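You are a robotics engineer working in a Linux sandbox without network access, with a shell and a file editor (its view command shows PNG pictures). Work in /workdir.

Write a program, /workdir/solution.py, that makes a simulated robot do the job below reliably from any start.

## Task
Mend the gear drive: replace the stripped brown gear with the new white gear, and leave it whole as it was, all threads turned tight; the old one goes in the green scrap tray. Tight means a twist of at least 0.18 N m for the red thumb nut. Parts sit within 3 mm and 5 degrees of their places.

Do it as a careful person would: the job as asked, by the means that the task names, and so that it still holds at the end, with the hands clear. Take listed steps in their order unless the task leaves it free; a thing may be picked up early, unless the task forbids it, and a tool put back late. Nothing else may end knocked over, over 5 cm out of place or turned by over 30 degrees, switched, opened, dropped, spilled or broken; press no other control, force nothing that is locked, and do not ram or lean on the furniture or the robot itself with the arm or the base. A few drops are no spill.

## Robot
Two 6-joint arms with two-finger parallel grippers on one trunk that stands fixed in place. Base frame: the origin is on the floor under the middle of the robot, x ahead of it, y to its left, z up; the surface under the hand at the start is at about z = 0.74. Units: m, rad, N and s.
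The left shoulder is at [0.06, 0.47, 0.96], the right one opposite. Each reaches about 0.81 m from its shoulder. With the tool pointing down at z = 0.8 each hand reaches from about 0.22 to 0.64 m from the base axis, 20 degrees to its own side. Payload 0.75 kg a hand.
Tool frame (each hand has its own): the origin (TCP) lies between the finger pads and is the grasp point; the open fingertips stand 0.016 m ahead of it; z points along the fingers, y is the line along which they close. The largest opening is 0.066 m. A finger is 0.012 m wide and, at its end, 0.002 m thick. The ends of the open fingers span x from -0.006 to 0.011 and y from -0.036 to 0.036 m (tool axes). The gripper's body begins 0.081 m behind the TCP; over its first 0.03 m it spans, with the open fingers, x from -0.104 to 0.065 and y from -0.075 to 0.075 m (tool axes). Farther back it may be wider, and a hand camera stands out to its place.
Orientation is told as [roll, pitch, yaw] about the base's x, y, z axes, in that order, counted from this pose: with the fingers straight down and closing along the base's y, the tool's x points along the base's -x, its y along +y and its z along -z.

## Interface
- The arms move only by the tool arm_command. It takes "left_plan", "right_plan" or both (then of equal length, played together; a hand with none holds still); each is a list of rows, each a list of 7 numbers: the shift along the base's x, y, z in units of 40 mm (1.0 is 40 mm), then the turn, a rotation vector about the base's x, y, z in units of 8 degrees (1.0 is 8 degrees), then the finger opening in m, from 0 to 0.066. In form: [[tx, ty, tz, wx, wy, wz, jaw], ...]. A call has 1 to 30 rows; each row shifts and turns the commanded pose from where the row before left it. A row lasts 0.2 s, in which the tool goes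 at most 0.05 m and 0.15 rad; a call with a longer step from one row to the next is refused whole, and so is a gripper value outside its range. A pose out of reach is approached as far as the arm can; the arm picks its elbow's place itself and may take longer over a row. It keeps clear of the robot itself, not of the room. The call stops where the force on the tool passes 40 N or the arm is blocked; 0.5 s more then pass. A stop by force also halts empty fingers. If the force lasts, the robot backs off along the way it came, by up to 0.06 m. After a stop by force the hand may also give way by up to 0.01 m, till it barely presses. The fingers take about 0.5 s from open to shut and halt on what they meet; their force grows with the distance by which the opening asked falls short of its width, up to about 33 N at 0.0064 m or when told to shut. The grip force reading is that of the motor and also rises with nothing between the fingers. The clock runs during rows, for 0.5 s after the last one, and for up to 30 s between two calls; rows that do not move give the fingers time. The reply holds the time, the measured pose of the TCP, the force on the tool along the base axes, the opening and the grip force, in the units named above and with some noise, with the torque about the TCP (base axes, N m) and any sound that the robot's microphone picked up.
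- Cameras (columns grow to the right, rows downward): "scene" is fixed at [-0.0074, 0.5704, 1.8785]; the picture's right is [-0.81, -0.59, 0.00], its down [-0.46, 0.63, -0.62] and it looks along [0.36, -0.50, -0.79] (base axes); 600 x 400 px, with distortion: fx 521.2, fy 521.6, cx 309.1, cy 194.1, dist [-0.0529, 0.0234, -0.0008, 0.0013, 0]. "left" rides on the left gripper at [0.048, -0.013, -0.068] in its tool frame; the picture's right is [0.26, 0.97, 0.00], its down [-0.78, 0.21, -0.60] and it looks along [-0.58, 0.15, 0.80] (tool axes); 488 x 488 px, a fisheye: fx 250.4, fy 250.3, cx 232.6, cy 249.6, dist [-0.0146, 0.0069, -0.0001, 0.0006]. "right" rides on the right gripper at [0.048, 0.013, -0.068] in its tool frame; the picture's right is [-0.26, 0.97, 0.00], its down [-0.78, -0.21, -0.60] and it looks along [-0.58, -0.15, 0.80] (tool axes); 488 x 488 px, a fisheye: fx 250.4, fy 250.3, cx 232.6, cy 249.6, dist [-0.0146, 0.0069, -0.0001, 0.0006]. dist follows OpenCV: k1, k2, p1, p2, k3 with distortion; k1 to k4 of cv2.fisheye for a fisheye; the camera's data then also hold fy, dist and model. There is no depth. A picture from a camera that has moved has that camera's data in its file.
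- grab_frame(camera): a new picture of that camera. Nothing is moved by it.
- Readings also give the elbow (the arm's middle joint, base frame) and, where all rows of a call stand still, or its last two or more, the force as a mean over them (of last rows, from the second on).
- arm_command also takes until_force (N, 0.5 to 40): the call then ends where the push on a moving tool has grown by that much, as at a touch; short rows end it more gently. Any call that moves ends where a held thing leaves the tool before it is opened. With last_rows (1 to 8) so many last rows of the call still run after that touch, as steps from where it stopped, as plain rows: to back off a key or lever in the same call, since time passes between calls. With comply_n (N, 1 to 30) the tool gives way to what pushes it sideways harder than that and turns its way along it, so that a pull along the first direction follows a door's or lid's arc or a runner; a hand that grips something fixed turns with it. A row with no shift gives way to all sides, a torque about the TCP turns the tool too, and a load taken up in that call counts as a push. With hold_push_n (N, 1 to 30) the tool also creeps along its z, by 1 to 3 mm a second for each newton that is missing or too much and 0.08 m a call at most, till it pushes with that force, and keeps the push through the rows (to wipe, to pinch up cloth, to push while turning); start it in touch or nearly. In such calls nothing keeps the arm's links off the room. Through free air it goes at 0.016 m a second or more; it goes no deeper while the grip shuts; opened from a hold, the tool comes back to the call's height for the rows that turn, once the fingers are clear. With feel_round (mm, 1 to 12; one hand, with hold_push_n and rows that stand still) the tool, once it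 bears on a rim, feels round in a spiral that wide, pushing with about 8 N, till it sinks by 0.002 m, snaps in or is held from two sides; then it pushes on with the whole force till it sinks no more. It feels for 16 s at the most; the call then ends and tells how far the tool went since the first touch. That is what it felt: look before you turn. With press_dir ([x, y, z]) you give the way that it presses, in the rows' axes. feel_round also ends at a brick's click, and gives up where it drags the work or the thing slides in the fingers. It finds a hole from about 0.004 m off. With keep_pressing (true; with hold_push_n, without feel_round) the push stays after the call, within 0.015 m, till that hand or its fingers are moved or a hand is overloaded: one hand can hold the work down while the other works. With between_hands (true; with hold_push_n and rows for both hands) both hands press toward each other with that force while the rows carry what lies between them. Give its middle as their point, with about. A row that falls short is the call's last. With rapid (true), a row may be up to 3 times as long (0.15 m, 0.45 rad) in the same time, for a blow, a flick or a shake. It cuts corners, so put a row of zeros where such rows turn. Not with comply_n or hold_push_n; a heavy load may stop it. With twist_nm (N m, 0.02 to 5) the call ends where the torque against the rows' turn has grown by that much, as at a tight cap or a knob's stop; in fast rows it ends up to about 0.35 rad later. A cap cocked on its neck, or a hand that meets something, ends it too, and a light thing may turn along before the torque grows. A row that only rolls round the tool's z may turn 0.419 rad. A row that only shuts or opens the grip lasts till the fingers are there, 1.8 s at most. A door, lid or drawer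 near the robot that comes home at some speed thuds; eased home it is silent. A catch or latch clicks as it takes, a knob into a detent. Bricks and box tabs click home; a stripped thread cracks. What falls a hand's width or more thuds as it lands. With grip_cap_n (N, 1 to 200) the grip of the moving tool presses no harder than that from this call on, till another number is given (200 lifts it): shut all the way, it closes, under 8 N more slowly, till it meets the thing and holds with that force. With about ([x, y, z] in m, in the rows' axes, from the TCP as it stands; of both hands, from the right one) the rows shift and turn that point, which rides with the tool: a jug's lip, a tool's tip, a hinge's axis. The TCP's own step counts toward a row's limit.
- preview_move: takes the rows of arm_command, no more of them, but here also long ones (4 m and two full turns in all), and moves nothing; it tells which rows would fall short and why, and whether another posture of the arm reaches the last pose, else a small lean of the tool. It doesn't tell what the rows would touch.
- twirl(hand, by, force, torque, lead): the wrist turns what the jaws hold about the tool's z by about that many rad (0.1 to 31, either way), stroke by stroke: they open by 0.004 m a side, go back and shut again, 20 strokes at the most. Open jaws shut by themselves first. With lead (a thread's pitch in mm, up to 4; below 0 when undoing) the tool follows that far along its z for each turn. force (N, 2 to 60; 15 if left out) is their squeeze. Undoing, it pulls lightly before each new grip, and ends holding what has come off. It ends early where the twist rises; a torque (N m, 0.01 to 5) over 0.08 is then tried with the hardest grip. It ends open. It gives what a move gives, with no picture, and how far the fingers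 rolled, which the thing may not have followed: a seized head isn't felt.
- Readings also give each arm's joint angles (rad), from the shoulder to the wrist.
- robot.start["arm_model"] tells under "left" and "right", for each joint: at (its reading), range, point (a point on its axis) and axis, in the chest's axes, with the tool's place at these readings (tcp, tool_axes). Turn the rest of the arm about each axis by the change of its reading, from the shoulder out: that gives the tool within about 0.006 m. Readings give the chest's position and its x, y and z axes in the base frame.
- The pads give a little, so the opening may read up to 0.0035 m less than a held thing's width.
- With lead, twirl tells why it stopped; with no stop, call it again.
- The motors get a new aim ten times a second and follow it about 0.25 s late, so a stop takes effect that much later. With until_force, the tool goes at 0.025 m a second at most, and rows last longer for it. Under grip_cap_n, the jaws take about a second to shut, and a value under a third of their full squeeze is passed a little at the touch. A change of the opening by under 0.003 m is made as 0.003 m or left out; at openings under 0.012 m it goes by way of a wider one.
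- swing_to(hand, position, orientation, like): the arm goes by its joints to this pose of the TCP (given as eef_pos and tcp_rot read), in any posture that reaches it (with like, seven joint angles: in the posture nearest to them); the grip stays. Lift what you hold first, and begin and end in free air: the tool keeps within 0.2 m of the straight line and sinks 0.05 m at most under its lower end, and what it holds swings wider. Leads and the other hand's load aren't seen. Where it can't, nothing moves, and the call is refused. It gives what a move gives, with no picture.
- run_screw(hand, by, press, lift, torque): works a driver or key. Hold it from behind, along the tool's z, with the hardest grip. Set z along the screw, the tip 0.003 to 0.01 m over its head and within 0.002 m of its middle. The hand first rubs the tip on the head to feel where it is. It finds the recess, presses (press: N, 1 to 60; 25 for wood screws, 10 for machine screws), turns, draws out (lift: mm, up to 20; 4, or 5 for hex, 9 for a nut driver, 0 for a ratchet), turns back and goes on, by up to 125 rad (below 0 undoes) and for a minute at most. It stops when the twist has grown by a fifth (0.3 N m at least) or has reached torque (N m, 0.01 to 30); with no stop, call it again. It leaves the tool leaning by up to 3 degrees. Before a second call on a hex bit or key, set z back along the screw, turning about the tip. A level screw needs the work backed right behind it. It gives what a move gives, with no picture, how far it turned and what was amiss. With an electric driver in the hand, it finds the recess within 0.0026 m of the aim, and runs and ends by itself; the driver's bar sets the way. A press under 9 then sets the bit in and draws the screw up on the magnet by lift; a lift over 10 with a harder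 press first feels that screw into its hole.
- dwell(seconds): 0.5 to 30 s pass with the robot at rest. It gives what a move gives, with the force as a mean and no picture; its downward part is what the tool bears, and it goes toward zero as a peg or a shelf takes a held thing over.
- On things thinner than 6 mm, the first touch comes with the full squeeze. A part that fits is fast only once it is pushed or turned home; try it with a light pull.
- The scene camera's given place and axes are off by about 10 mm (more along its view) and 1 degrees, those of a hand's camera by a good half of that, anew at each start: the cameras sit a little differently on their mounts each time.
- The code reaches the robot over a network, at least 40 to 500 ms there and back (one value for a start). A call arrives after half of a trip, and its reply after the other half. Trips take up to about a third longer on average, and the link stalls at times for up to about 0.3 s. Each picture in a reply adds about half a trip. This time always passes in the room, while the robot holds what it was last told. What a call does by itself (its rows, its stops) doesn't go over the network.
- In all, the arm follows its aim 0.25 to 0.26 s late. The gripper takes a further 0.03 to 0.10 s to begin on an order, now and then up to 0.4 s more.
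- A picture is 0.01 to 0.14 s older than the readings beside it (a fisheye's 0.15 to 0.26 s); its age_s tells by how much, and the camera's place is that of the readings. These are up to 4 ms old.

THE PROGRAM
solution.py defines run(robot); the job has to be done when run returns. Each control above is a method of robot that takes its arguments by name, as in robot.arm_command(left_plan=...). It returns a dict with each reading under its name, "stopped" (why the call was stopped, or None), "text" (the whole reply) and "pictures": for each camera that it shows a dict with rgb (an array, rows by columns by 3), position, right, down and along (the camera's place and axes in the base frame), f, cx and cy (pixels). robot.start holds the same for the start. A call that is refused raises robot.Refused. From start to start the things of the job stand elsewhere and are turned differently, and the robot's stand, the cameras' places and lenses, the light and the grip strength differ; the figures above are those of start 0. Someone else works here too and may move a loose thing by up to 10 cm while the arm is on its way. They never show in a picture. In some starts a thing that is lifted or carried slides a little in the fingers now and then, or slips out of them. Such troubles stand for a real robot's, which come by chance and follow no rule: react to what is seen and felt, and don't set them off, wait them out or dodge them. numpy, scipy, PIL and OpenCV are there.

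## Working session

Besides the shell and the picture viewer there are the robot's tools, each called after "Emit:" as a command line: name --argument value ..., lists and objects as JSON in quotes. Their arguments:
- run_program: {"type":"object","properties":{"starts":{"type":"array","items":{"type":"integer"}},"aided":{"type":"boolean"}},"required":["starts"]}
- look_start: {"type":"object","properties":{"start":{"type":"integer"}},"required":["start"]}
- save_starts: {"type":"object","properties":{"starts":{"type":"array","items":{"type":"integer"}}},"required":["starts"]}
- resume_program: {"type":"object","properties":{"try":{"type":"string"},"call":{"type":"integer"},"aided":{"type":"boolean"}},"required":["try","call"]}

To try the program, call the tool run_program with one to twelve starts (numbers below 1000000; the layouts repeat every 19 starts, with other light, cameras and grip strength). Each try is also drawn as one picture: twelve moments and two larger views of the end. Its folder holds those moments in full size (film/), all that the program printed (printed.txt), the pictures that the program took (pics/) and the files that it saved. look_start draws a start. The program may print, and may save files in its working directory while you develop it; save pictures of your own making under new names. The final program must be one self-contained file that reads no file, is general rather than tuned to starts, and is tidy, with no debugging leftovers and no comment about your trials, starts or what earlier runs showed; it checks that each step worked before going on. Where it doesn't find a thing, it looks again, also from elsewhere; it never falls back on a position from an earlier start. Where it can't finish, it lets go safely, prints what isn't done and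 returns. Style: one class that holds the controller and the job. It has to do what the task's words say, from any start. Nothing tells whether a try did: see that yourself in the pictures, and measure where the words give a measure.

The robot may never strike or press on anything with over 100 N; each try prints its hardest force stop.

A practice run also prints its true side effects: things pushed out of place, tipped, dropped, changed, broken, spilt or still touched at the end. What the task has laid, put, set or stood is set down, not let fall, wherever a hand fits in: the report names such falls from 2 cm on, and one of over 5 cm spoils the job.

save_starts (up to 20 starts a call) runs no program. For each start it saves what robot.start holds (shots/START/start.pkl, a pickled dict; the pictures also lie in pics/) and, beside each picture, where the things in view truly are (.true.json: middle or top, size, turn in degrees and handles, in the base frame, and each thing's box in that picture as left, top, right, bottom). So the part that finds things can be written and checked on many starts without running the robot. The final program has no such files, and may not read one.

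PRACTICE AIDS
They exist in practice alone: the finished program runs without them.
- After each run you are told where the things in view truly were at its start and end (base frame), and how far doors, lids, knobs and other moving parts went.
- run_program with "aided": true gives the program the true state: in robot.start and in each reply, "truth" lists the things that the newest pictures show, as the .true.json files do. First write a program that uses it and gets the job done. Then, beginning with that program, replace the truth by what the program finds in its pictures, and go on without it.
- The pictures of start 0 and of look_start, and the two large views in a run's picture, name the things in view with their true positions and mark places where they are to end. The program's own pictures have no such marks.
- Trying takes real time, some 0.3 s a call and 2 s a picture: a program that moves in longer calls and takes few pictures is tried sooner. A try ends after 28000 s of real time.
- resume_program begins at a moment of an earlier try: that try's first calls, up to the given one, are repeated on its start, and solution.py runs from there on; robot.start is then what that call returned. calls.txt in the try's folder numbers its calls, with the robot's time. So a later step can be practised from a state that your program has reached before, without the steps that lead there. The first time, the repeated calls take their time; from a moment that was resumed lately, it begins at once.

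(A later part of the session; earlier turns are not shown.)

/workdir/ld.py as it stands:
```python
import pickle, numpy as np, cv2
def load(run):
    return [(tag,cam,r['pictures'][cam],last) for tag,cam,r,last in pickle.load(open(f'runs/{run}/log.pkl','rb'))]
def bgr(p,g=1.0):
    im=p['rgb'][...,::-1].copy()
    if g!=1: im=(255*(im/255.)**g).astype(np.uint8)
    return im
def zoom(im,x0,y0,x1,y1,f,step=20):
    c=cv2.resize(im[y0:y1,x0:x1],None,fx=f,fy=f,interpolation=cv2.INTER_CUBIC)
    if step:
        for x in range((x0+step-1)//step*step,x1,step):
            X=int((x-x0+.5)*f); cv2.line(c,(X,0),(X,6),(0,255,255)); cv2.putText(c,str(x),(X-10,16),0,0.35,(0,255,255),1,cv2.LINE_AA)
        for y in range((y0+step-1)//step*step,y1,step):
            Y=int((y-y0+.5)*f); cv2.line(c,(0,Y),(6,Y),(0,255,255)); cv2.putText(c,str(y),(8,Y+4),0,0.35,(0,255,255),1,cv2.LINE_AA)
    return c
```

```bash
cd /workdir && sed -n 1130,1644p solution.py
```

```text
        return max(overlap, 0.8) if max(self.toothiness(view, pose) for view in views) > 0.22 else overlap - 0.3

    def hypotheses(self, views, part, close_ups, place):
        """The poses worth fitting for a part near a place, each with how far it may be off."""
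        if part in SEATS and length(self.seat(part)[:2, 3] - place[:2]) < 0.03:
            yield self.seat(part), ON_SHAFT
        for flip in (0, np.pi) if part in DRUMS else ():
            yield self.laid_flat(part, frame(place, turn((flip, 0, 0)))), RESTING
        if part == "white":
            yield from ((pose, RESTING) for view in views for pose in self.standing_gears(view))
        poses = list(self.likely_poses(part, close_ups, place))
        enough = max(0.45, max(self.overlap(part, pose, close_ups) for pose in poses) - 0.12)
        for pose in poses:
            if self.overlap(part, pose, close_ups) > enough:
                if part != "tray":
                    yield pose, ANYHOW
                flat = self.laid_flat(part, pose)
                if length(difference(flat, pose)[3:]) < 0.35 and abs(flat[2, 3] - pose[2, 3]) < 0.015:
                    yield flat, RESTING

    def recognise(self, views, part, place):
        """The part's pose from close views of a place, or None if it isn't there."""
        for _ in range(2):
            close_ups = [self.close_up(view, part, place) for view in views]
            place = self.triangulate(close_ups, place)
        heights, results = self.heights(part), []
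        for start, spread in self.hypotheses(views, part, close_ups, place):
            found, share = self.fit_views(views, part, start, spread)
            likeness = self.likeness(views, part, found, close_ups)
            afloat = max(0, self.clearance(heights, found, CLOUDS[part]) - 0.002)
            sunk = max(0, self.table() - 0.002 - apply(found, CLOUDS[part])[:, 2].min())
            merit = likeness + share - 20 * (afloat + sunk) + 0.1 * (spread is not ANYHOW) + 0.01 * found[2, 2]
            results.append((merit, found))
        merit, pose = max(results, key=lambda result: result[0], default=(0, None))
        return pose if merit > 1.15 else None

    def note_found(self, part, pose):
        """Notes that a part was found on its seat or lying loose. Like ends are told apart by how it last lay."""
        if part in SEATS and tilt_of(pose) < 0.15:
            offset = pose[:3, 3] - apply(self.drive(), SEATS[part])
            if length(offset[:2]) < 0.0035 and abs(offset[2]) < (0.011 if part == "nut" else 0.005):
                self.seated.add(part)
                if part == "nut":
                    self.nut_rise = float(np.clip(offset[2], 0, THREAD))
                return
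        if part in LIKE_ENDS and pose[:3, LIKE_ENDS[part]] @ self.last_seen[part][:3, LIKE_ENDS[part]] < 0:
            half_turn = turn(np.pi * np.eye(3)[LIKE_ENDS[part] - 2])
            pose = pose @ frame(MIDDLES[part], half_turn) @ frame(-MIDDLES[part])
        self.loose[part] = pose
        footprint = np.zeros(MAP_SHAPE, bool)
        footprint[self.cells(apply(pose, CLOUDS[part]))] = True
        self.covered &= ndimage.distance_transform_edt(~footprint) * CELL > 0.015

    def study(self, part, place):
        """Looks at a place from two sides, and notes the part if it lies there."""
        hand, distance = self.nearest_hand(place), 0.06 + 1.2 * RADII[part]
        views = [self.look_at(hand, place, distance, side * 0.7, 0.05, side * 0.22) for side in (1, -1)]
        pose = self.recognise(views, part, place)
        if pose is not None:
            self.note_found(part, pose)
            for view in views:
                self.map_table(view)
        return pose is not None

    def search(self, part):
        """Looks for a part, first where it was last seen and then all over the work area."""
        self.forget(part)
        near, tried = self.last_seen.get(part, self.drive())[:3, 3], []
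        for target in self.sweep(near):
            view = self.attempt(self.look_at, self.nearest_hand(target), target, 0.22)
            found = self.candidates(view, part) if view else []
            for place, _ in sorted(found, key=lambda one: length(one[0] - near) + 0.1 * one[1])[:3]:
                if sum(length(place - other) < 0.03 for other in tried) < 2:
                    tried.append(place)
                    if self.attempt(self.study, part, place):
                        return
        raise Unfinished(f"the {NAMES[part]} was not found")

    def shows(self, view, part):
        """Whether a view shows a part where it is thought to be. If so, the pose of a loose one is refined."""
        pose = self.things()[part]
        spread = ON_SHAFT if part in self.seated else RESTING if tilt_of(pose) < 0.03 else ANYHOW
        found, share = self.fit_views([view], part, pose, spread)
        likeness = self.likeness([view], part, found, [self.close_up(view, part, apply(found, MIDDLES[part]))])
        there = share > 0.35 and share + likeness > 1.15
        if part in self.seated:
            return there and length(found[:3, 3] - pose[:3, 3]) < 0.004
        if there:
            self.loose[part] = found
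        return there

    def confirm(self, view, part):
        """Makes sure of a part's place by this view or, as the arm may have been swaying, by a later one."""
        if not self.shows(view, part):
            self.call("dwell", seconds=0.5)
            if not self.shows(self.look(), part):
                self.forget(part)
                raise Mishap(f"the {NAMES[part]} is not where it was expected")

    def check_grip(self, view):
        """Finds how the part sits in the fingers, if it has slid or swung there."""
        part, point, mount, tool = self.held, self.pinch.point, self.mount(self.hand), self.tool(view)
        pivot, results = frame(apply(self.grip, point)), []
        close_ups = [self.close_up(view, part, apply(tool @ self.grip, MIDDLES[part]))]
        for swing in (0, 0.2, -0.2, 0.4, -0.4, 0.6, -0.6, 0.8, -0.8):
            start = pivot @ nudge(np.array([0, 0, 0, 0, swing, 0])) @ inverse(pivot) @ self.grip
            doubt = doubt_of(start, IN_HAND + [0.002 * (swing != 0), 0, 0, 0, 0, 0], pivot[:3, 3])
            found, share, _ = self.fit_part(view, part, inverse(mount) @ start, doubt, 6)
            if swing == 0 or length(difference(mount @ found, self.grip)[3:]) > 0.15:
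                merit = share + self.overlap(part, tool @ mount @ found, close_ups) + 0.08 * (swing == 0)
                results.append((merit, mount @ found))
        merit, found = max(results, key=lambda result: result[0])
        slid, swung = length(apply(found, point) - pivot[:3, 3]), length(difference(found, self.grip)[3:])
        if merit > 1.0 and (slid > 0.002 or swung > 0.06):
            self.grip = found

    # ------------------------------------------------------------ planning
    def grasps(self, part, pose):
        """All ways to take a part, as (cost, pinch, tool pose)."""
        for pinch in PINCHES[part]:
            angles = np.arange(24) * np.pi / 12 if pinch.axis is None else (np.array([0, 2]) + pinch.axis) * np.pi / 2
            for angle in angles:
                closing = pose[:3, :2] @ [np.cos(angle), np.sin(angle)]
                if abs(closing[2]) > (0.72 if pinch.axis is not None else 0.2):
                    continue
                down = closing * closing[2] - [0, 0, 1]
                down /= length(down)
                for lean in LEANS:
                    rotation = np.c_[np.cross(closing, down), closing, down] @ turn((0, -lean, 0))
                    tool = frame(apply(pose, pinch.point), rotation) @ frame((-PAD_X, 0, -pinch.depth))
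                    yield 1.5 * abs(lean) + 2 * abs(closing[2]) + 0.3 * (pinch is not PINCHES[part][0]), pinch, tool

    def free_spots(self, part):
        """Bare places on the table with their costs, the best first, and a map of the room round each cell."""
        free = self.bare & ~ndimage.binary_opening(self.covered, np.ones((3, 3)))
        free = ndimage.binary_closing(free, np.ones((3, 3))) & (self.heights(part) < self.table() + 0.001)
        room = ndimage.distance_transform_edt(free) * CELL
        seat = self.seat(part)[:3, 3]
        need = 0.02 + min(np.ptp(CLOUDS[part], axis=0)[:2]) / 2
        index = np.argwhere(room > need)
        places = MAP_CORNER + CELL * index
        reach = np.linalg.norm(places - self.arm[self.nearest_hand(seat)]["shoulder"][:2], axis=1)
        costs = (3 * np.linalg.norm(places - seat[:2], axis=1) + 10 * np.maximum(0, reach - 0.55)
                 - 8 * np.minimum(room[tuple(index.T)] - need, 0.015) + 0.12)
        spots = []
        while len(places) and len(spots) < 30:
            best = costs.argmin()
            spots.append((costs[best], places[best]))
            apart = np.linalg.norm(places - places[best], axis=1) > 0.022
            places, costs = places[apart], costs[apart]
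        return spots, room

    def site(self, part, where):
        """What placing a part needs to know: costs and places of its foot, the room round them, and the heights."""
        heights, room = self.heights(part), None
        if where == "table":
            spots, room = self.free_spots(part)
            spots = [(cost, np.r_[place, self.table()]) for cost, place in spots]
        elif where == "tray":
            spots = [(40 * np.hypot(x, y), apply(self.loose["tray"], (x, y, TRAY_FLOOR)))
                     for x, y in product((0, 0.007, -0.007), (0, 0.01, -0.01))]
        else:
            spots = [(0, self.seat(part)[:3, 3])]
        return sorted(spots, key=lambda spot: spot[0]), room, heights

    def placing(self, hand, part, pinch, grip, where, site, budget=np.inf):
        """The best tool pose for putting down a part that is held thus, as (cost, pose); the pose may be None."""
        spots, room, heights = site
        gripper, load = self.gripper_cloud(hand, opening_for(pinch)), CLOUDS[part]
        level = inverse(grip)[:3, :3]
        needed = np.arctan2(-grip[0, 2], -grip[2, 2])
        yaws = np.arange(24) * np.pi / 12
        if where == "seat":
            if pinch is not PINCHES[part][0] or abs(needed) > 0.8:
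                return budget, None
            leans, yaws = [needed], self.state[27] + (yaws if part in DRUMS else yaws[:1])
        else:
            leans = [lean for lean in (needed, *LEANS) if abs(lean) < 0.9]
        best = budget, None
        for lean in sorted(leans, key=lambda lean: abs(lean - needed)):
            held = frame(rotation=level @ turn((0, needed - lean, 0))) @ grip
            cloud = apply(held, load)
            middle = apply(held, MIDDLES[part])
            held = frame((-middle[0], -middle[1], -cloud[:, 2].min())) @ held
            tool = held @ inverse(grip)
            if apply(tool, gripper)[:, 2].min() < 0.0015 and where != "seat":
                continue
            base = 5 * abs(lean - needed) + abs(lean) + 10 * (np.ptp(cloud[:, 2]) > 0.1)
            for (cost, place), yaw in product(spots, yaws):
                if base + cost >= best[0]:
                    break
                shift = upright(*place, yaw)
                pose = shift @ tool
                if self.stretch(hand, pose) > REACH or self.clearance(heights, pose, gripper) < 0.001:
                    continue
                if where != "seat" and self.clearance(heights, shift @ held, load) < -0.003:
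                    continue
                if room is not None and room[self.cells(apply(shift @ held, load))].min() < 0.018:
                    continue
                top = raised(pose, max(0, 0.003 - self.clearance(heights, shift @ held, load)))
                if base + cost + max(0, self.stretch(hand, top) - 0.565) * 30 < best[0]:
                    total = base + cost + max(self.strain(hand, pose), self.strain(hand, top))
                    best = (total, pose) if total < best[0] else best
        return best

    def plan(self, part, where):
        """The best hand, pinch and tool pose for taking a part so that it can be put there; None if there is none."""
        pose, site, heights = self.things()[part], self.site(part, where), self.heights(part)
        lift = max(0, 0.003 - self.clearance(site[2], pose, CLOUDS[part]))
        options = []
        for (cost, pinch, tool), hand in product(list(self.grasps(part, pose)), HANDS):
            stretch = self.stretch(hand, raised(tool, lift))
            if stretch < REACH:
                cost += 0.2 * (hand != self.hand) + sum(0.4 * nearness(tool, other) for other in self.failed_picks)
                options.append((cost, max(0, stretch - 0.565) * 30, hand, pinch, tool))
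        best, placings = (np.inf, None), {}
        for cost, least, hand, pinch, tool in sorted(options, key=lambda option: option[0] + option[1]):
            grip = inverse(tool) @ pose
            key = hand, pinch.point, pinch.axis is None or grip[1, pinch.axis] > 0, *grip[[0, 2], 2].round(1)
            if cost + least + placings.get(key, 0) >= best[0]:
                continue
            gripper = self.gripper_cloud(hand, opening_for(pinch))
            if self.clearance(heights, tool, gripper) < 0.001 or any(
                    inside(part, apply(inverse(pose) @ backed(tool, distance), gripper), 0.0005)
                    for distance in (0, 0.005, 0.01, 0.02, 0.03)):
                continue
            cost += max(self.strain(hand, raised(tool, height)) for height in (0, lift))
            if cost < best[0]:
                if key not in placings:
                    placings[key] = self.placing(hand, part, pinch, grip, where, site, best[0] - cost + 0.5)[0]
                if cost + placings[key] < best[0]:
                    best = cost + placings[key], (hand, pinch, tool)
        return best[1]

    # ------------------------------------------------------------ handling
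    def lift_clear(self):
        """Draws the hand, and what it holds, straight up off the shafts."""
        if self.move(self.within_reach(self.hand, self.clear_of(self.tool(), 0.008)), stride=0.006):
            raise Mishap("the hand is held down")

    def pick(self, part, hand, pinch, tool):
        self.use(hand)
        grip = inverse(tool) @ self.things()[part]
        self.set_jaw(opening_for(pinch))
        self.travel(self.clear_of(backed(tool, 0.045), 0.012))
        view = self.look()
        if part in self.seated:
            self.sight_drive(view)
        self.confirm(view, part)
        tool = self.things()[part] @ inverse(grip)
        self.descend(backed(tool, distance) for distance in (0.03, 0.018))
        if part not in self.seated:
            self.confirm(self.look(), part)
            tool = self.things()[part] @ inverse(grip)
        stages = [backed(tool, distance) for distance in (0.009, 0.004, 0)]
        if not self.descend(stages, until_force=20) and self.tool()[2, 3] > tool[2, 3] + 0.004:
            self.forget(part)
            raise Mishap(f"the fingers met something over the {NAMES[part]}")
        self.settle(tool, near=0.0015)
        grip = inverse(self.tool()) @ self.things()[part]
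        grip[1, 3] -= apply(grip, pinch.point)[1]
        self.forget(part)
        if abs(self.set_jaw(0) - pinch.width) > 0.003:
            raise Mishap(f"the fingers missed the {NAMES[part]}")
        self.held, self.pinch, self.grip = part, pinch, grip
        self.lift_clear()

    def let_go(self):
        self.held = None
        self.set_jaw(opening_for(self.pinch))
        self.move(self.within_reach(self.hand, backed(self.tool(), 0.045)), stride=0.01)

    def aim(self, where):
        tool = self.placing(self.hand, self.held, self.pinch, self.grip, where, self.site(self.held, where))[1]
        if tool is None:
            raise Mishap(f"the {NAMES[self.held]} can't be put on the {where} as it is held")
        return tool

    def put(self, where):
        """Carries the held part to a bare spot, the tray or its seat, lowers it till it bears and lets go."""
        part = self.held
        if part == "nut" and where == "seat":
            self.nut_rise = THREAD
        tool = self.aim(where)
        for _ in range(3):
            self.travel(self.clear_of(tool, 0.02))
            view, before = self.look(), tool
            self.check_grip(view)
            if where == "tray":
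                self.confirm(view, "tray")
            tool = self.aim(where)
            if length(difference(tool, before)[:3]) < 0.008 and length(difference(tool, before)[3:]) < 0.2:
                break
        hover = self.within_reach(self.hand, self.clear_of(tool, 0.003))
        self.descend(raised(hover, height) for height in ((0.011, 0.005, 0) if where == "seat" else (0.008, 0)))
        self.settle(hover, near={"seat": 0.001, "tray": 0.002, "table": 0.003}[where])
        for force in (12, 18):
            self.move(raised(tool, -0.003), stride=0.004, until_force=force)
            if self.tool()[2, 3] < tool[2, 3] + (0.0015 if force < 15 else 0.005):
                break
        else:
            if where == "table":
                self.bare[self.cells(apply(tool @ self.grip, CLOUDS[part]))] = False
            self.lift_clear()
            raise Mishap(f"the {NAMES[part]} did not go all the way down")
        pose = self.tool() @ self.grip
        self.last_seen[part] = pose
        self.let_go()
        if where == "seat":
            self.seated.add(part)
        elif tilt_of(pose) < 0.6:
            self.loose[part] = self.laid_flat(part, pose)
        else:
            return
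        self.confirm(self.look(), part)

    def arrived(self, part, where):
        if where == "seat":
            return part in self.seated and (part != "nut" or self.nut_twist >= TIGHT)
        if part not in self.loose:
            return False
        pose = self.loose[part]
        if where == "table":
            return tilt_of(pose) < 0.03 and pose[2, 3] < self.table() + 0.005
        cloud = apply(inverse(self.loose["tray"]) @ pose, CLOUDS[part])
        return (np.abs(cloud[:, :2]).max(0) < [0.05, 0.055]).all() and cloud[:, 2].min() < TRAY_FLOOR + 0.006

    def take(self, part, where):
        """Picks a part up for its place or, if it must be stood up or gripped anew first, for the table."""
        ready = where != "seat" or tilt_of(self.things()[part]) < 0.03
        for goal in dict.fromkeys((where if ready else "table", "table")):
            plan = self.plan(part, goal)
            if plan:
                self.failed_picks.append(plan[2])
                self.pick(part, *plan)
                self.failed_picks.clear()
                return goal
        self.forget(part)
        raise Mishap(f"the fingers can't get at the {NAMES[part]}")

    def bring(self, part, where):
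        """Does whatever is next for a part till it is seen to be where it belongs."""
        goal, misses = where, 0
        for _ in range(MOST_MOVES):
            if self.held:
                misses += 1
                self.attempt(self.put, "table" if misses > 2 or goal == "tray" and goal not in self.loose else goal)
                continue
            for needed in ("tray", part) if where == "tray" else (part,):
                if needed not in self.things():
                    self.search(needed)
            if self.arrived(part, where):
                return
            goal, misses = where, 0
            if part == "nut" and part in self.seated:
                self.attempt(self.screw_down if where == "seat" else self.unscrew)
            else:
                goal = self.attempt(self.take, part, where) or "table"
        raise Unfinished(f"the {NAMES[part]} would not go where it belongs")

    def attempt(self, step, *arguments):
        """Gives what a step gives. After a mishap it tells of it, backs off and gives None."""
        try:
            return step(*arguments)
        except Mishap as trouble:
            print(f"Mishap: {trouble}.")
        try:
            if not self.held and self.jaw[self.hand] == 0:
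                self.set_jaw(opening_for(self.pinch))
            self.move(self.within_reach(self.hand, self.clear_of(raised(self.tool(), 0.01), 0.01)), stride=0.008)
        except Mishap as trouble:
            print(f"Mishap: {trouble}.")
        return None

    # ------------------------------------------------------------ the thumb nut
    def on_nut(self, yaw, rise):
        """The tool's pose round the nut. Near the end of the arm's reach it leans a little, alike at every yaw."""
        pinch, middle = PINCHES["nut"][0], apply(self.drive(), np.add(SEATS["nut"], PINCHES["nut"][0].point))
        held, facing = frame((-PAD_X, 0, -pinch.depth)), pointing(self.bearing(self.hand, middle))
        lean = self.within_reach(self.hand, raised(frame(middle, facing) @ held, THREAD))[:3, :3] @ facing.T
        return raised(frame(middle, lean @ pointing(yaw)) @ held, rise)

    def reach_nut(self):
        """Brings the nearer hand's open fingers round the nut. Gives the yaw in the middle of its wrist's range."""
        self.use(self.nearest_hand(self.seat("nut")[:3, 3]))
        self.pinch, middle = PINCHES["nut"][0], self.bearing(self.hand, self.seat("nut")[:3, 3])
        if self.on_nut(middle, 0)[2, 2] > -np.cos(0.15):
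            raise Unfinished("the red thumb nut is out of reach")
        self.set_jaw(opening_for(self.pinch))
        self.travel(self.on_nut(middle, self.nut_rise + 0.035))
        view = self.look()
        self.sight_drive(view)
        self.confirm(view, "nut")
        if not self.descend(self.on_nut(middle, self.nut_rise + height) for height in (0.02, 0.008, 0)):
            raise Mishap("the fingers met something over the red thumb nut")
        joints = self.read_joints(self.hand)
        return middle - joints[5] * self.forward(self.hand, joints)[1][5, 5], middle

    def roll(self, start, end, rises, step, **options):
        count = int(abs(end - start) / step) + 1
        path = [self.on_nut(start + share * (end - start), rises[0] + share * (rises[1] - rises[0]))
                for share in np.arange(1, count + 1) / count]
        return self.follow(path, rest=1, rapid=True, **options)

    def grip_nut(self, now, yaw):
        """Opens, rolls from one yaw to the other and grips the nut there."""
        self.set_jaw(opening_for(self.pinch))
        self.roll(now, yaw, [self.nut_rise] * 2, 0.4)
        self.settle(self.on_nut(yaw, self.nut_rise), near=0.0012)
        if abs(self.set_jaw(0) - self.pinch.width) > 0.003:
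            raise Mishap("the fingers missed the red thumb nut")

    def nut_is_free(self):
        """Pulls lightly on the gripped nut. If it comes up, it is in hand."""
        tool, pull = self.tool(), np.array([0, 0, 0.006, 0, 0, 0])
        self.play([pull, pull], 1)
        if self.tool()[2, 3] < tool[2, 3] + 0.002:
            self.play([-pull, -pull])
            return False
        self.forget("nut")
        self.held, self.grip = "nut", inverse(tool) @ frame(apply(tool, (PAD_X, 0, self.pinch.depth))) @ frame(
            np.negative(self.pinch.point))
        self.lift_clear()
        return True

    def unscrew(self):
        middle, yaw = self.reach_nut()
        lead = PITCH * ROLL_LIMIT / np.pi
        for _ in range(2 * THREAD_TURNS + 4):
            self.grip_nut(yaw, middle - ROLL_LIMIT)
            yaw, rises = middle + ROLL_LIMIT, (self.nut_rise, min(self.nut_rise + lead, THREAD))
            if self.roll(middle - ROLL_LIMIT, yaw, rises, 0.3):
                raise Mishap("the red thumb nut would not turn")
            self.nut_rise = rises[1]
            if self.nut_rise >= THREAD and self.nut_is_free():
                return
        raise Unfinished("the red thumb nut would not come off")

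    def twist(self):
        """The torque with which the wrist turns clockwise, its own drag included."""
        return -self.read_pose(self.hand)[:3, 2] @ self.reply[self.hand + "_moment"]

    def screw_down(self):
        """Runs the nut down its thread till it is snug, and tightens it."""
        middle, yaw = self.reach_nut()
        lead, drags = PITCH * ROLL_LIMIT / np.pi, []
        for stroke in range(2 * THREAD_TURNS):
            self.grip_nut(yaw, middle + ROLL_LIMIT)
            press = 0.001 * (stroke == 0)
            rises = self.nut_rise - press, max(self.nut_rise - lead, 0) - press
            snug = self.roll(middle + ROLL_LIMIT, middle - ROLL_LIMIT, rises, 0.3, twist_nm=0.16)
            yaw = middle + (self.tool_yaw() - middle + np.pi) % (2 * np.pi) - np.pi
            self.nut_rise = max(0, self.nut_rise - PITCH * (middle + ROLL_LIMIT - yaw) / (2 * np.pi))
            if not snug:
                drags.append(self.twist())
            elif self.nut_rise < 2 * PITCH:
                self.nut_rise = 0.0
                self.tighten(yaw, max(yaw, middle - 1.5), np.median(drags or [WRIST_DRAG]))
                return
            if stroke == 1 and self.nut_is_free():
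                raise Mishap("the red thumb nut did not take on its thread")
        self.forget("nut")
        raise Mishap("the red thumb nut does not get snug")

    def tighten(self, now, yaw, drag):
        """Grips the snug nut anew and turns it by little steps till it bears well over the twist that is asked."""
        self.grip_nut(now, yaw)
        step, twists = upright(PAD_X, 0, 0, 0.06) @ frame((-PAD_X, 0, 0)), [0.0]
        for _ in range(14):
            pose = self.read_pose(self.hand)
            self.play([difference(pose @ step, pose)], 3)
            twists.append(self.twist() - drag)
            borne = np.mean(sorted(twists)[-2:])
            if borne > 1.55 * TIGHT:
                break
        self.let_go()
        self.confirm(self.look(), "nut")
        self.nut_twist = borne if borne > 1.2 * TIGHT else 0.0

    def tool_yaw(self):
        return np.arctan2(-self.tool()[0, 1], self.tool()[1, 1])

    # ------------------------------------------------------------ the job
    def leave(self):
        """Sets down whatever is still in hand, and takes both hands clear."""
        for _ in range(3):
            if self.held:
                self.attempt(self.put, "table")
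        if self.held:
            self.attempt(lambda: self.move(raised(self.tool(), self.table() - self.tool()[2, 3]), until_force=15))
        if 0 in self.jaw.values():
            self.attempt(self.let_go)
        for hand in sorted(HANDS, key=lambda other: other != self.hand):
            self.attempt(self.withdraw, hand)

    def mend(self):
        steps = list(STEPS)
        try:
            self.prepare()
            while steps:
                self.bring(*steps[0])
                del steps[0]
                if len(steps) == 1:
                    self.forget("tray")
                    self.forget("brown")
            print(f"The drive is mended and the old gear is in the tray. The nut bore about {self.nut_twist:.2f} N m.")
        except Unfinished as reason:
            print(f"Giving up: {reason}.")
            for part, where in dict(steps).items():
                print(f"Not done: the {NAMES[part]} is not known to be {PLACES[where]}.")
        self.leave()


def run(robot):
    GearMender(robot).mend()
```

```bash
cd /workdir && head -5 runs/025_start1018/calls.txt | cut -c1-220; ls runs/025_start1018/pics | head -8; for s in 1016 1018 1019 1022 1023; do echo == $s; ls runs/025_start$s/pics | grep -c png; grep -n dwell runs/025_start$s/calls.txt | cut -c1-160; grep -i -E "thud|click|crack|stopped|left" runs/025_start$s/calls.txt | grep -v left_plan | grep -v grab | head -5 | cut -c1-200; done; cat sheet.py
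```

```text
1 3.6 s arm_command
2 6.2 s arm_command
3 6.5 s grab_frame
4 8.5 s arm_command
5 8.8 s grab_frame
000_left.json
000_left.png
000_right.json
000_right.png
000_scene.json
000_scene.png
004_left.json
004_left.png
== 1016
59
== 1018
62
207:207 400.3 s dwell
== 1019
62
146:146 255.5 s dwell
== 1022
60
== 1023
71
231:231 451.5 s dwell
import sys,pickle,cv2,numpy as np
from plot import grid
from ld import bgr,zoom
# sheet.py run idx,idx,... [x0,y0,x1,y1] [zoom] [cols] [gamma]
V=pickle.load(open(f'runs/{sys.argv[1]}/views.pkl','rb')); print(len(V),'views')
ix=[int(i) for i in sys.argv[2].split(',')] if sys.argv[2]!='all' else range(len(V))
b=[int(i) for i in sys.argv[3].split(',')] if len(sys.argv)>3 else [40,0,440,360]
f=float(sys.argv[4]) if len(sys.argv)>4 else 1; n=int(sys.argv[5]) if len(sys.argv)>5 else 4; g=float(sys.argv[6]) if len(sys.argv)>6 else 0.8
ims=[]
for i in ix:
    im=zoom(bgr(V[i][0],g),*b,f,step=20 if f>=2 else 0); cv2.putText(im,str(i),(25,35),0,0.7,(255,0,255),2); ims.append(im)
grid(ims,n,'v/a.png')
```

```bash
cd /workdir && cat > pv.py <<'E'
import sys,glob,cv2,numpy as np,os
# pv.py out run:lo:hi ...   a row of the program's pictures for each item
rows=[]
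for item in sys.argv[2:]:
    run,lo,hi=item.split(':'); fs=[f for f in sorted(glob.glob(f'runs/{run}/pics/*.png')) if int(lo)<=int(os.path.basename(f)[:3])<=int(hi)]
    ims=[]
    for f in fs[:6]:
        im=cv2.resize(cv2.imread(f)[0:400,44:444],(260,260),interpolation=cv2.INTER_AREA)
        cv2.putText(im,run[-4:]+' '+os.path.basename(f)[:-4],(5,18),0,0.55,(255,0,255),2); ims.append(im)
    ims+= [np.zeros((260,260,3),np.uint8)]*(6-len(ims)); rows.append(np.hstack(ims))
cv2.imwrite(sys.argv[1],np.vstack(rows))
E
for s in 1018 1019 1023; do ls runs/025_start$s/pics/*.png | xargs -n1 basename | tr '\n' ' '; echo; done
python pv.py v/m.png 025_start1018:200:220 025_start1019:138:160 025_start1023:224:248
```

```text
000_left.png 000_right.png 000_scene.png 004_left.png 006_left.png 008_left.png 011_left.png 014_left.png 016_left.png 020_right.png 023_right.png 026_right.png 028_right.png 031_right.png 033_right.png 036_right.png 040_left.png 042_left.png 046_right.png 049_right.png 051_right.png 055_right.png 106_right.png 113_right.png 117_right.png 126_right.png 133_right.png 136_right.png 146_right.png 153_right.png 158_left.png 168_left.png 176_left.png 180_right.png 184_right.png 191_right.png 200_right.png 203_right.png 207_right.png 214_right.png 222_right.png 225_right.png 228_right.png 236_right.png 242_right.png 246_right.png 248_right.png 252_right.png 254_right.png 256_right.png 260_right.png 263_right.png 271_right.png 279_right.png 281_right.png 338_right.png 342_left.png 344_left.png 347_left.png 349_left.png 351_left.png 353_left.png 
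000_left.png 000_right.png 000_scene.png 004_left.png 006_left.png 008_left.png 011_left.png 013_left.png 015_left.png 019_right.png 022_right.png 024_right.png 026_right.png 029_right.png 031_right.png 035_left.png 038_left.png 040_left.png 043_left.png 045_left.png 048_left.png 052_left.png 104_left.png 111_left.png 115_left.png 125_left.png 133_left.png 136_left.png 147_left.png 153_left.png 156_left.png 167_left.png 173_left.png 175_left.png 177_left.png 182_left.png 184_left.png 186_left.png 190_left.png 193_left.png 200_left.png 207_left.png 210_left.png 213_left.png 221_left.png 229_left.png 232_left.png 235_left.png 243_left.png 250_left.png 253_left.png 257_left.png 264_left.png 273_left.png 275_left.png 329_left.png 332_left.png 334_left.png 336_left.png 338_left.png 340_left.png 342_left.png 
000_left.png 000_right.png 000_scene.png 004_left.png 006_left.png 009_left.png 011_left.png 014_left.png 016_left.png 020_right.png 023_right.png 025_right.png 028_right.png 030_right.png 033_right.png 037_left.png 040_left.png 042_left.png 045_left.png 047_left.png 050_left.png 056_right.png 104_right.png 112_right.png 117_left.png 127_left.png 134_left.png 139_right.png 149_right.png 156_right.png 161_left.png 171_left.png 173_left.png 182_left.png 184_left.png 187_left.png 195_left.png 202_left.png 206_right.png 209_right.png 217_right.png 225_right.png 230_left.png 233_left.png 240_left.png 248_left.png 251_left.png 254_left.png 262_left.png 270_left.png 272_left.png 278_right.png 280_right.png 282_right.png 286_right.png 289_right.png 297_right.png 300_right.png 306_right.png 308_right.png 311_right.png 319_right.png 328_right.png 330_right.png 386_right.png 390_left.png 392_left.png 394_left.png 396_left.png 398_left.png 401_left.png 
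```

View /workdir/v/m.png

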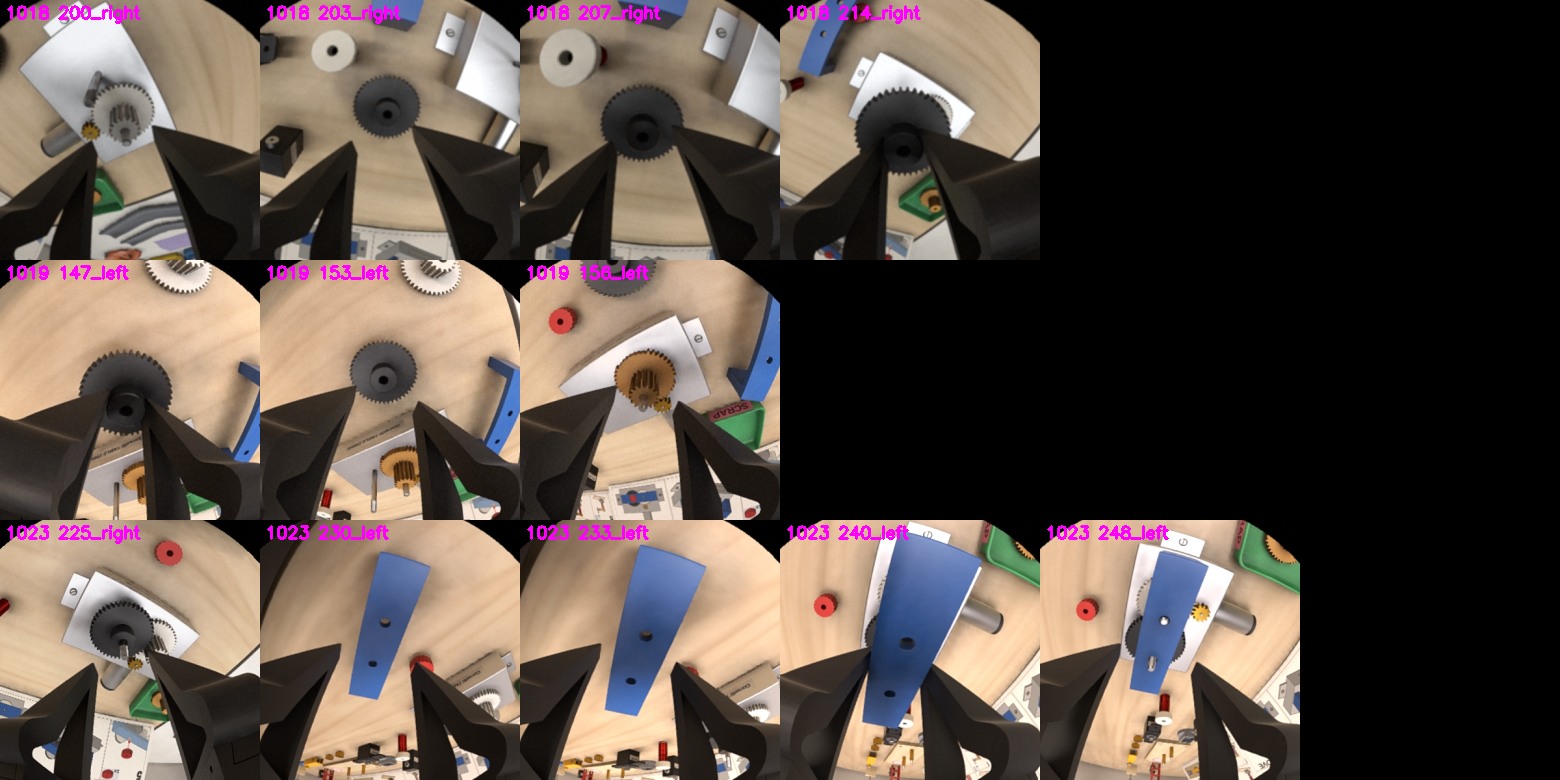

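```bash
cd /workdir && python pv.py v/m.png 025_start1018:242:256 025_start1019:156:184 025_start1023:251:280 025_start1023:282:308
```

```text
(no output)
```

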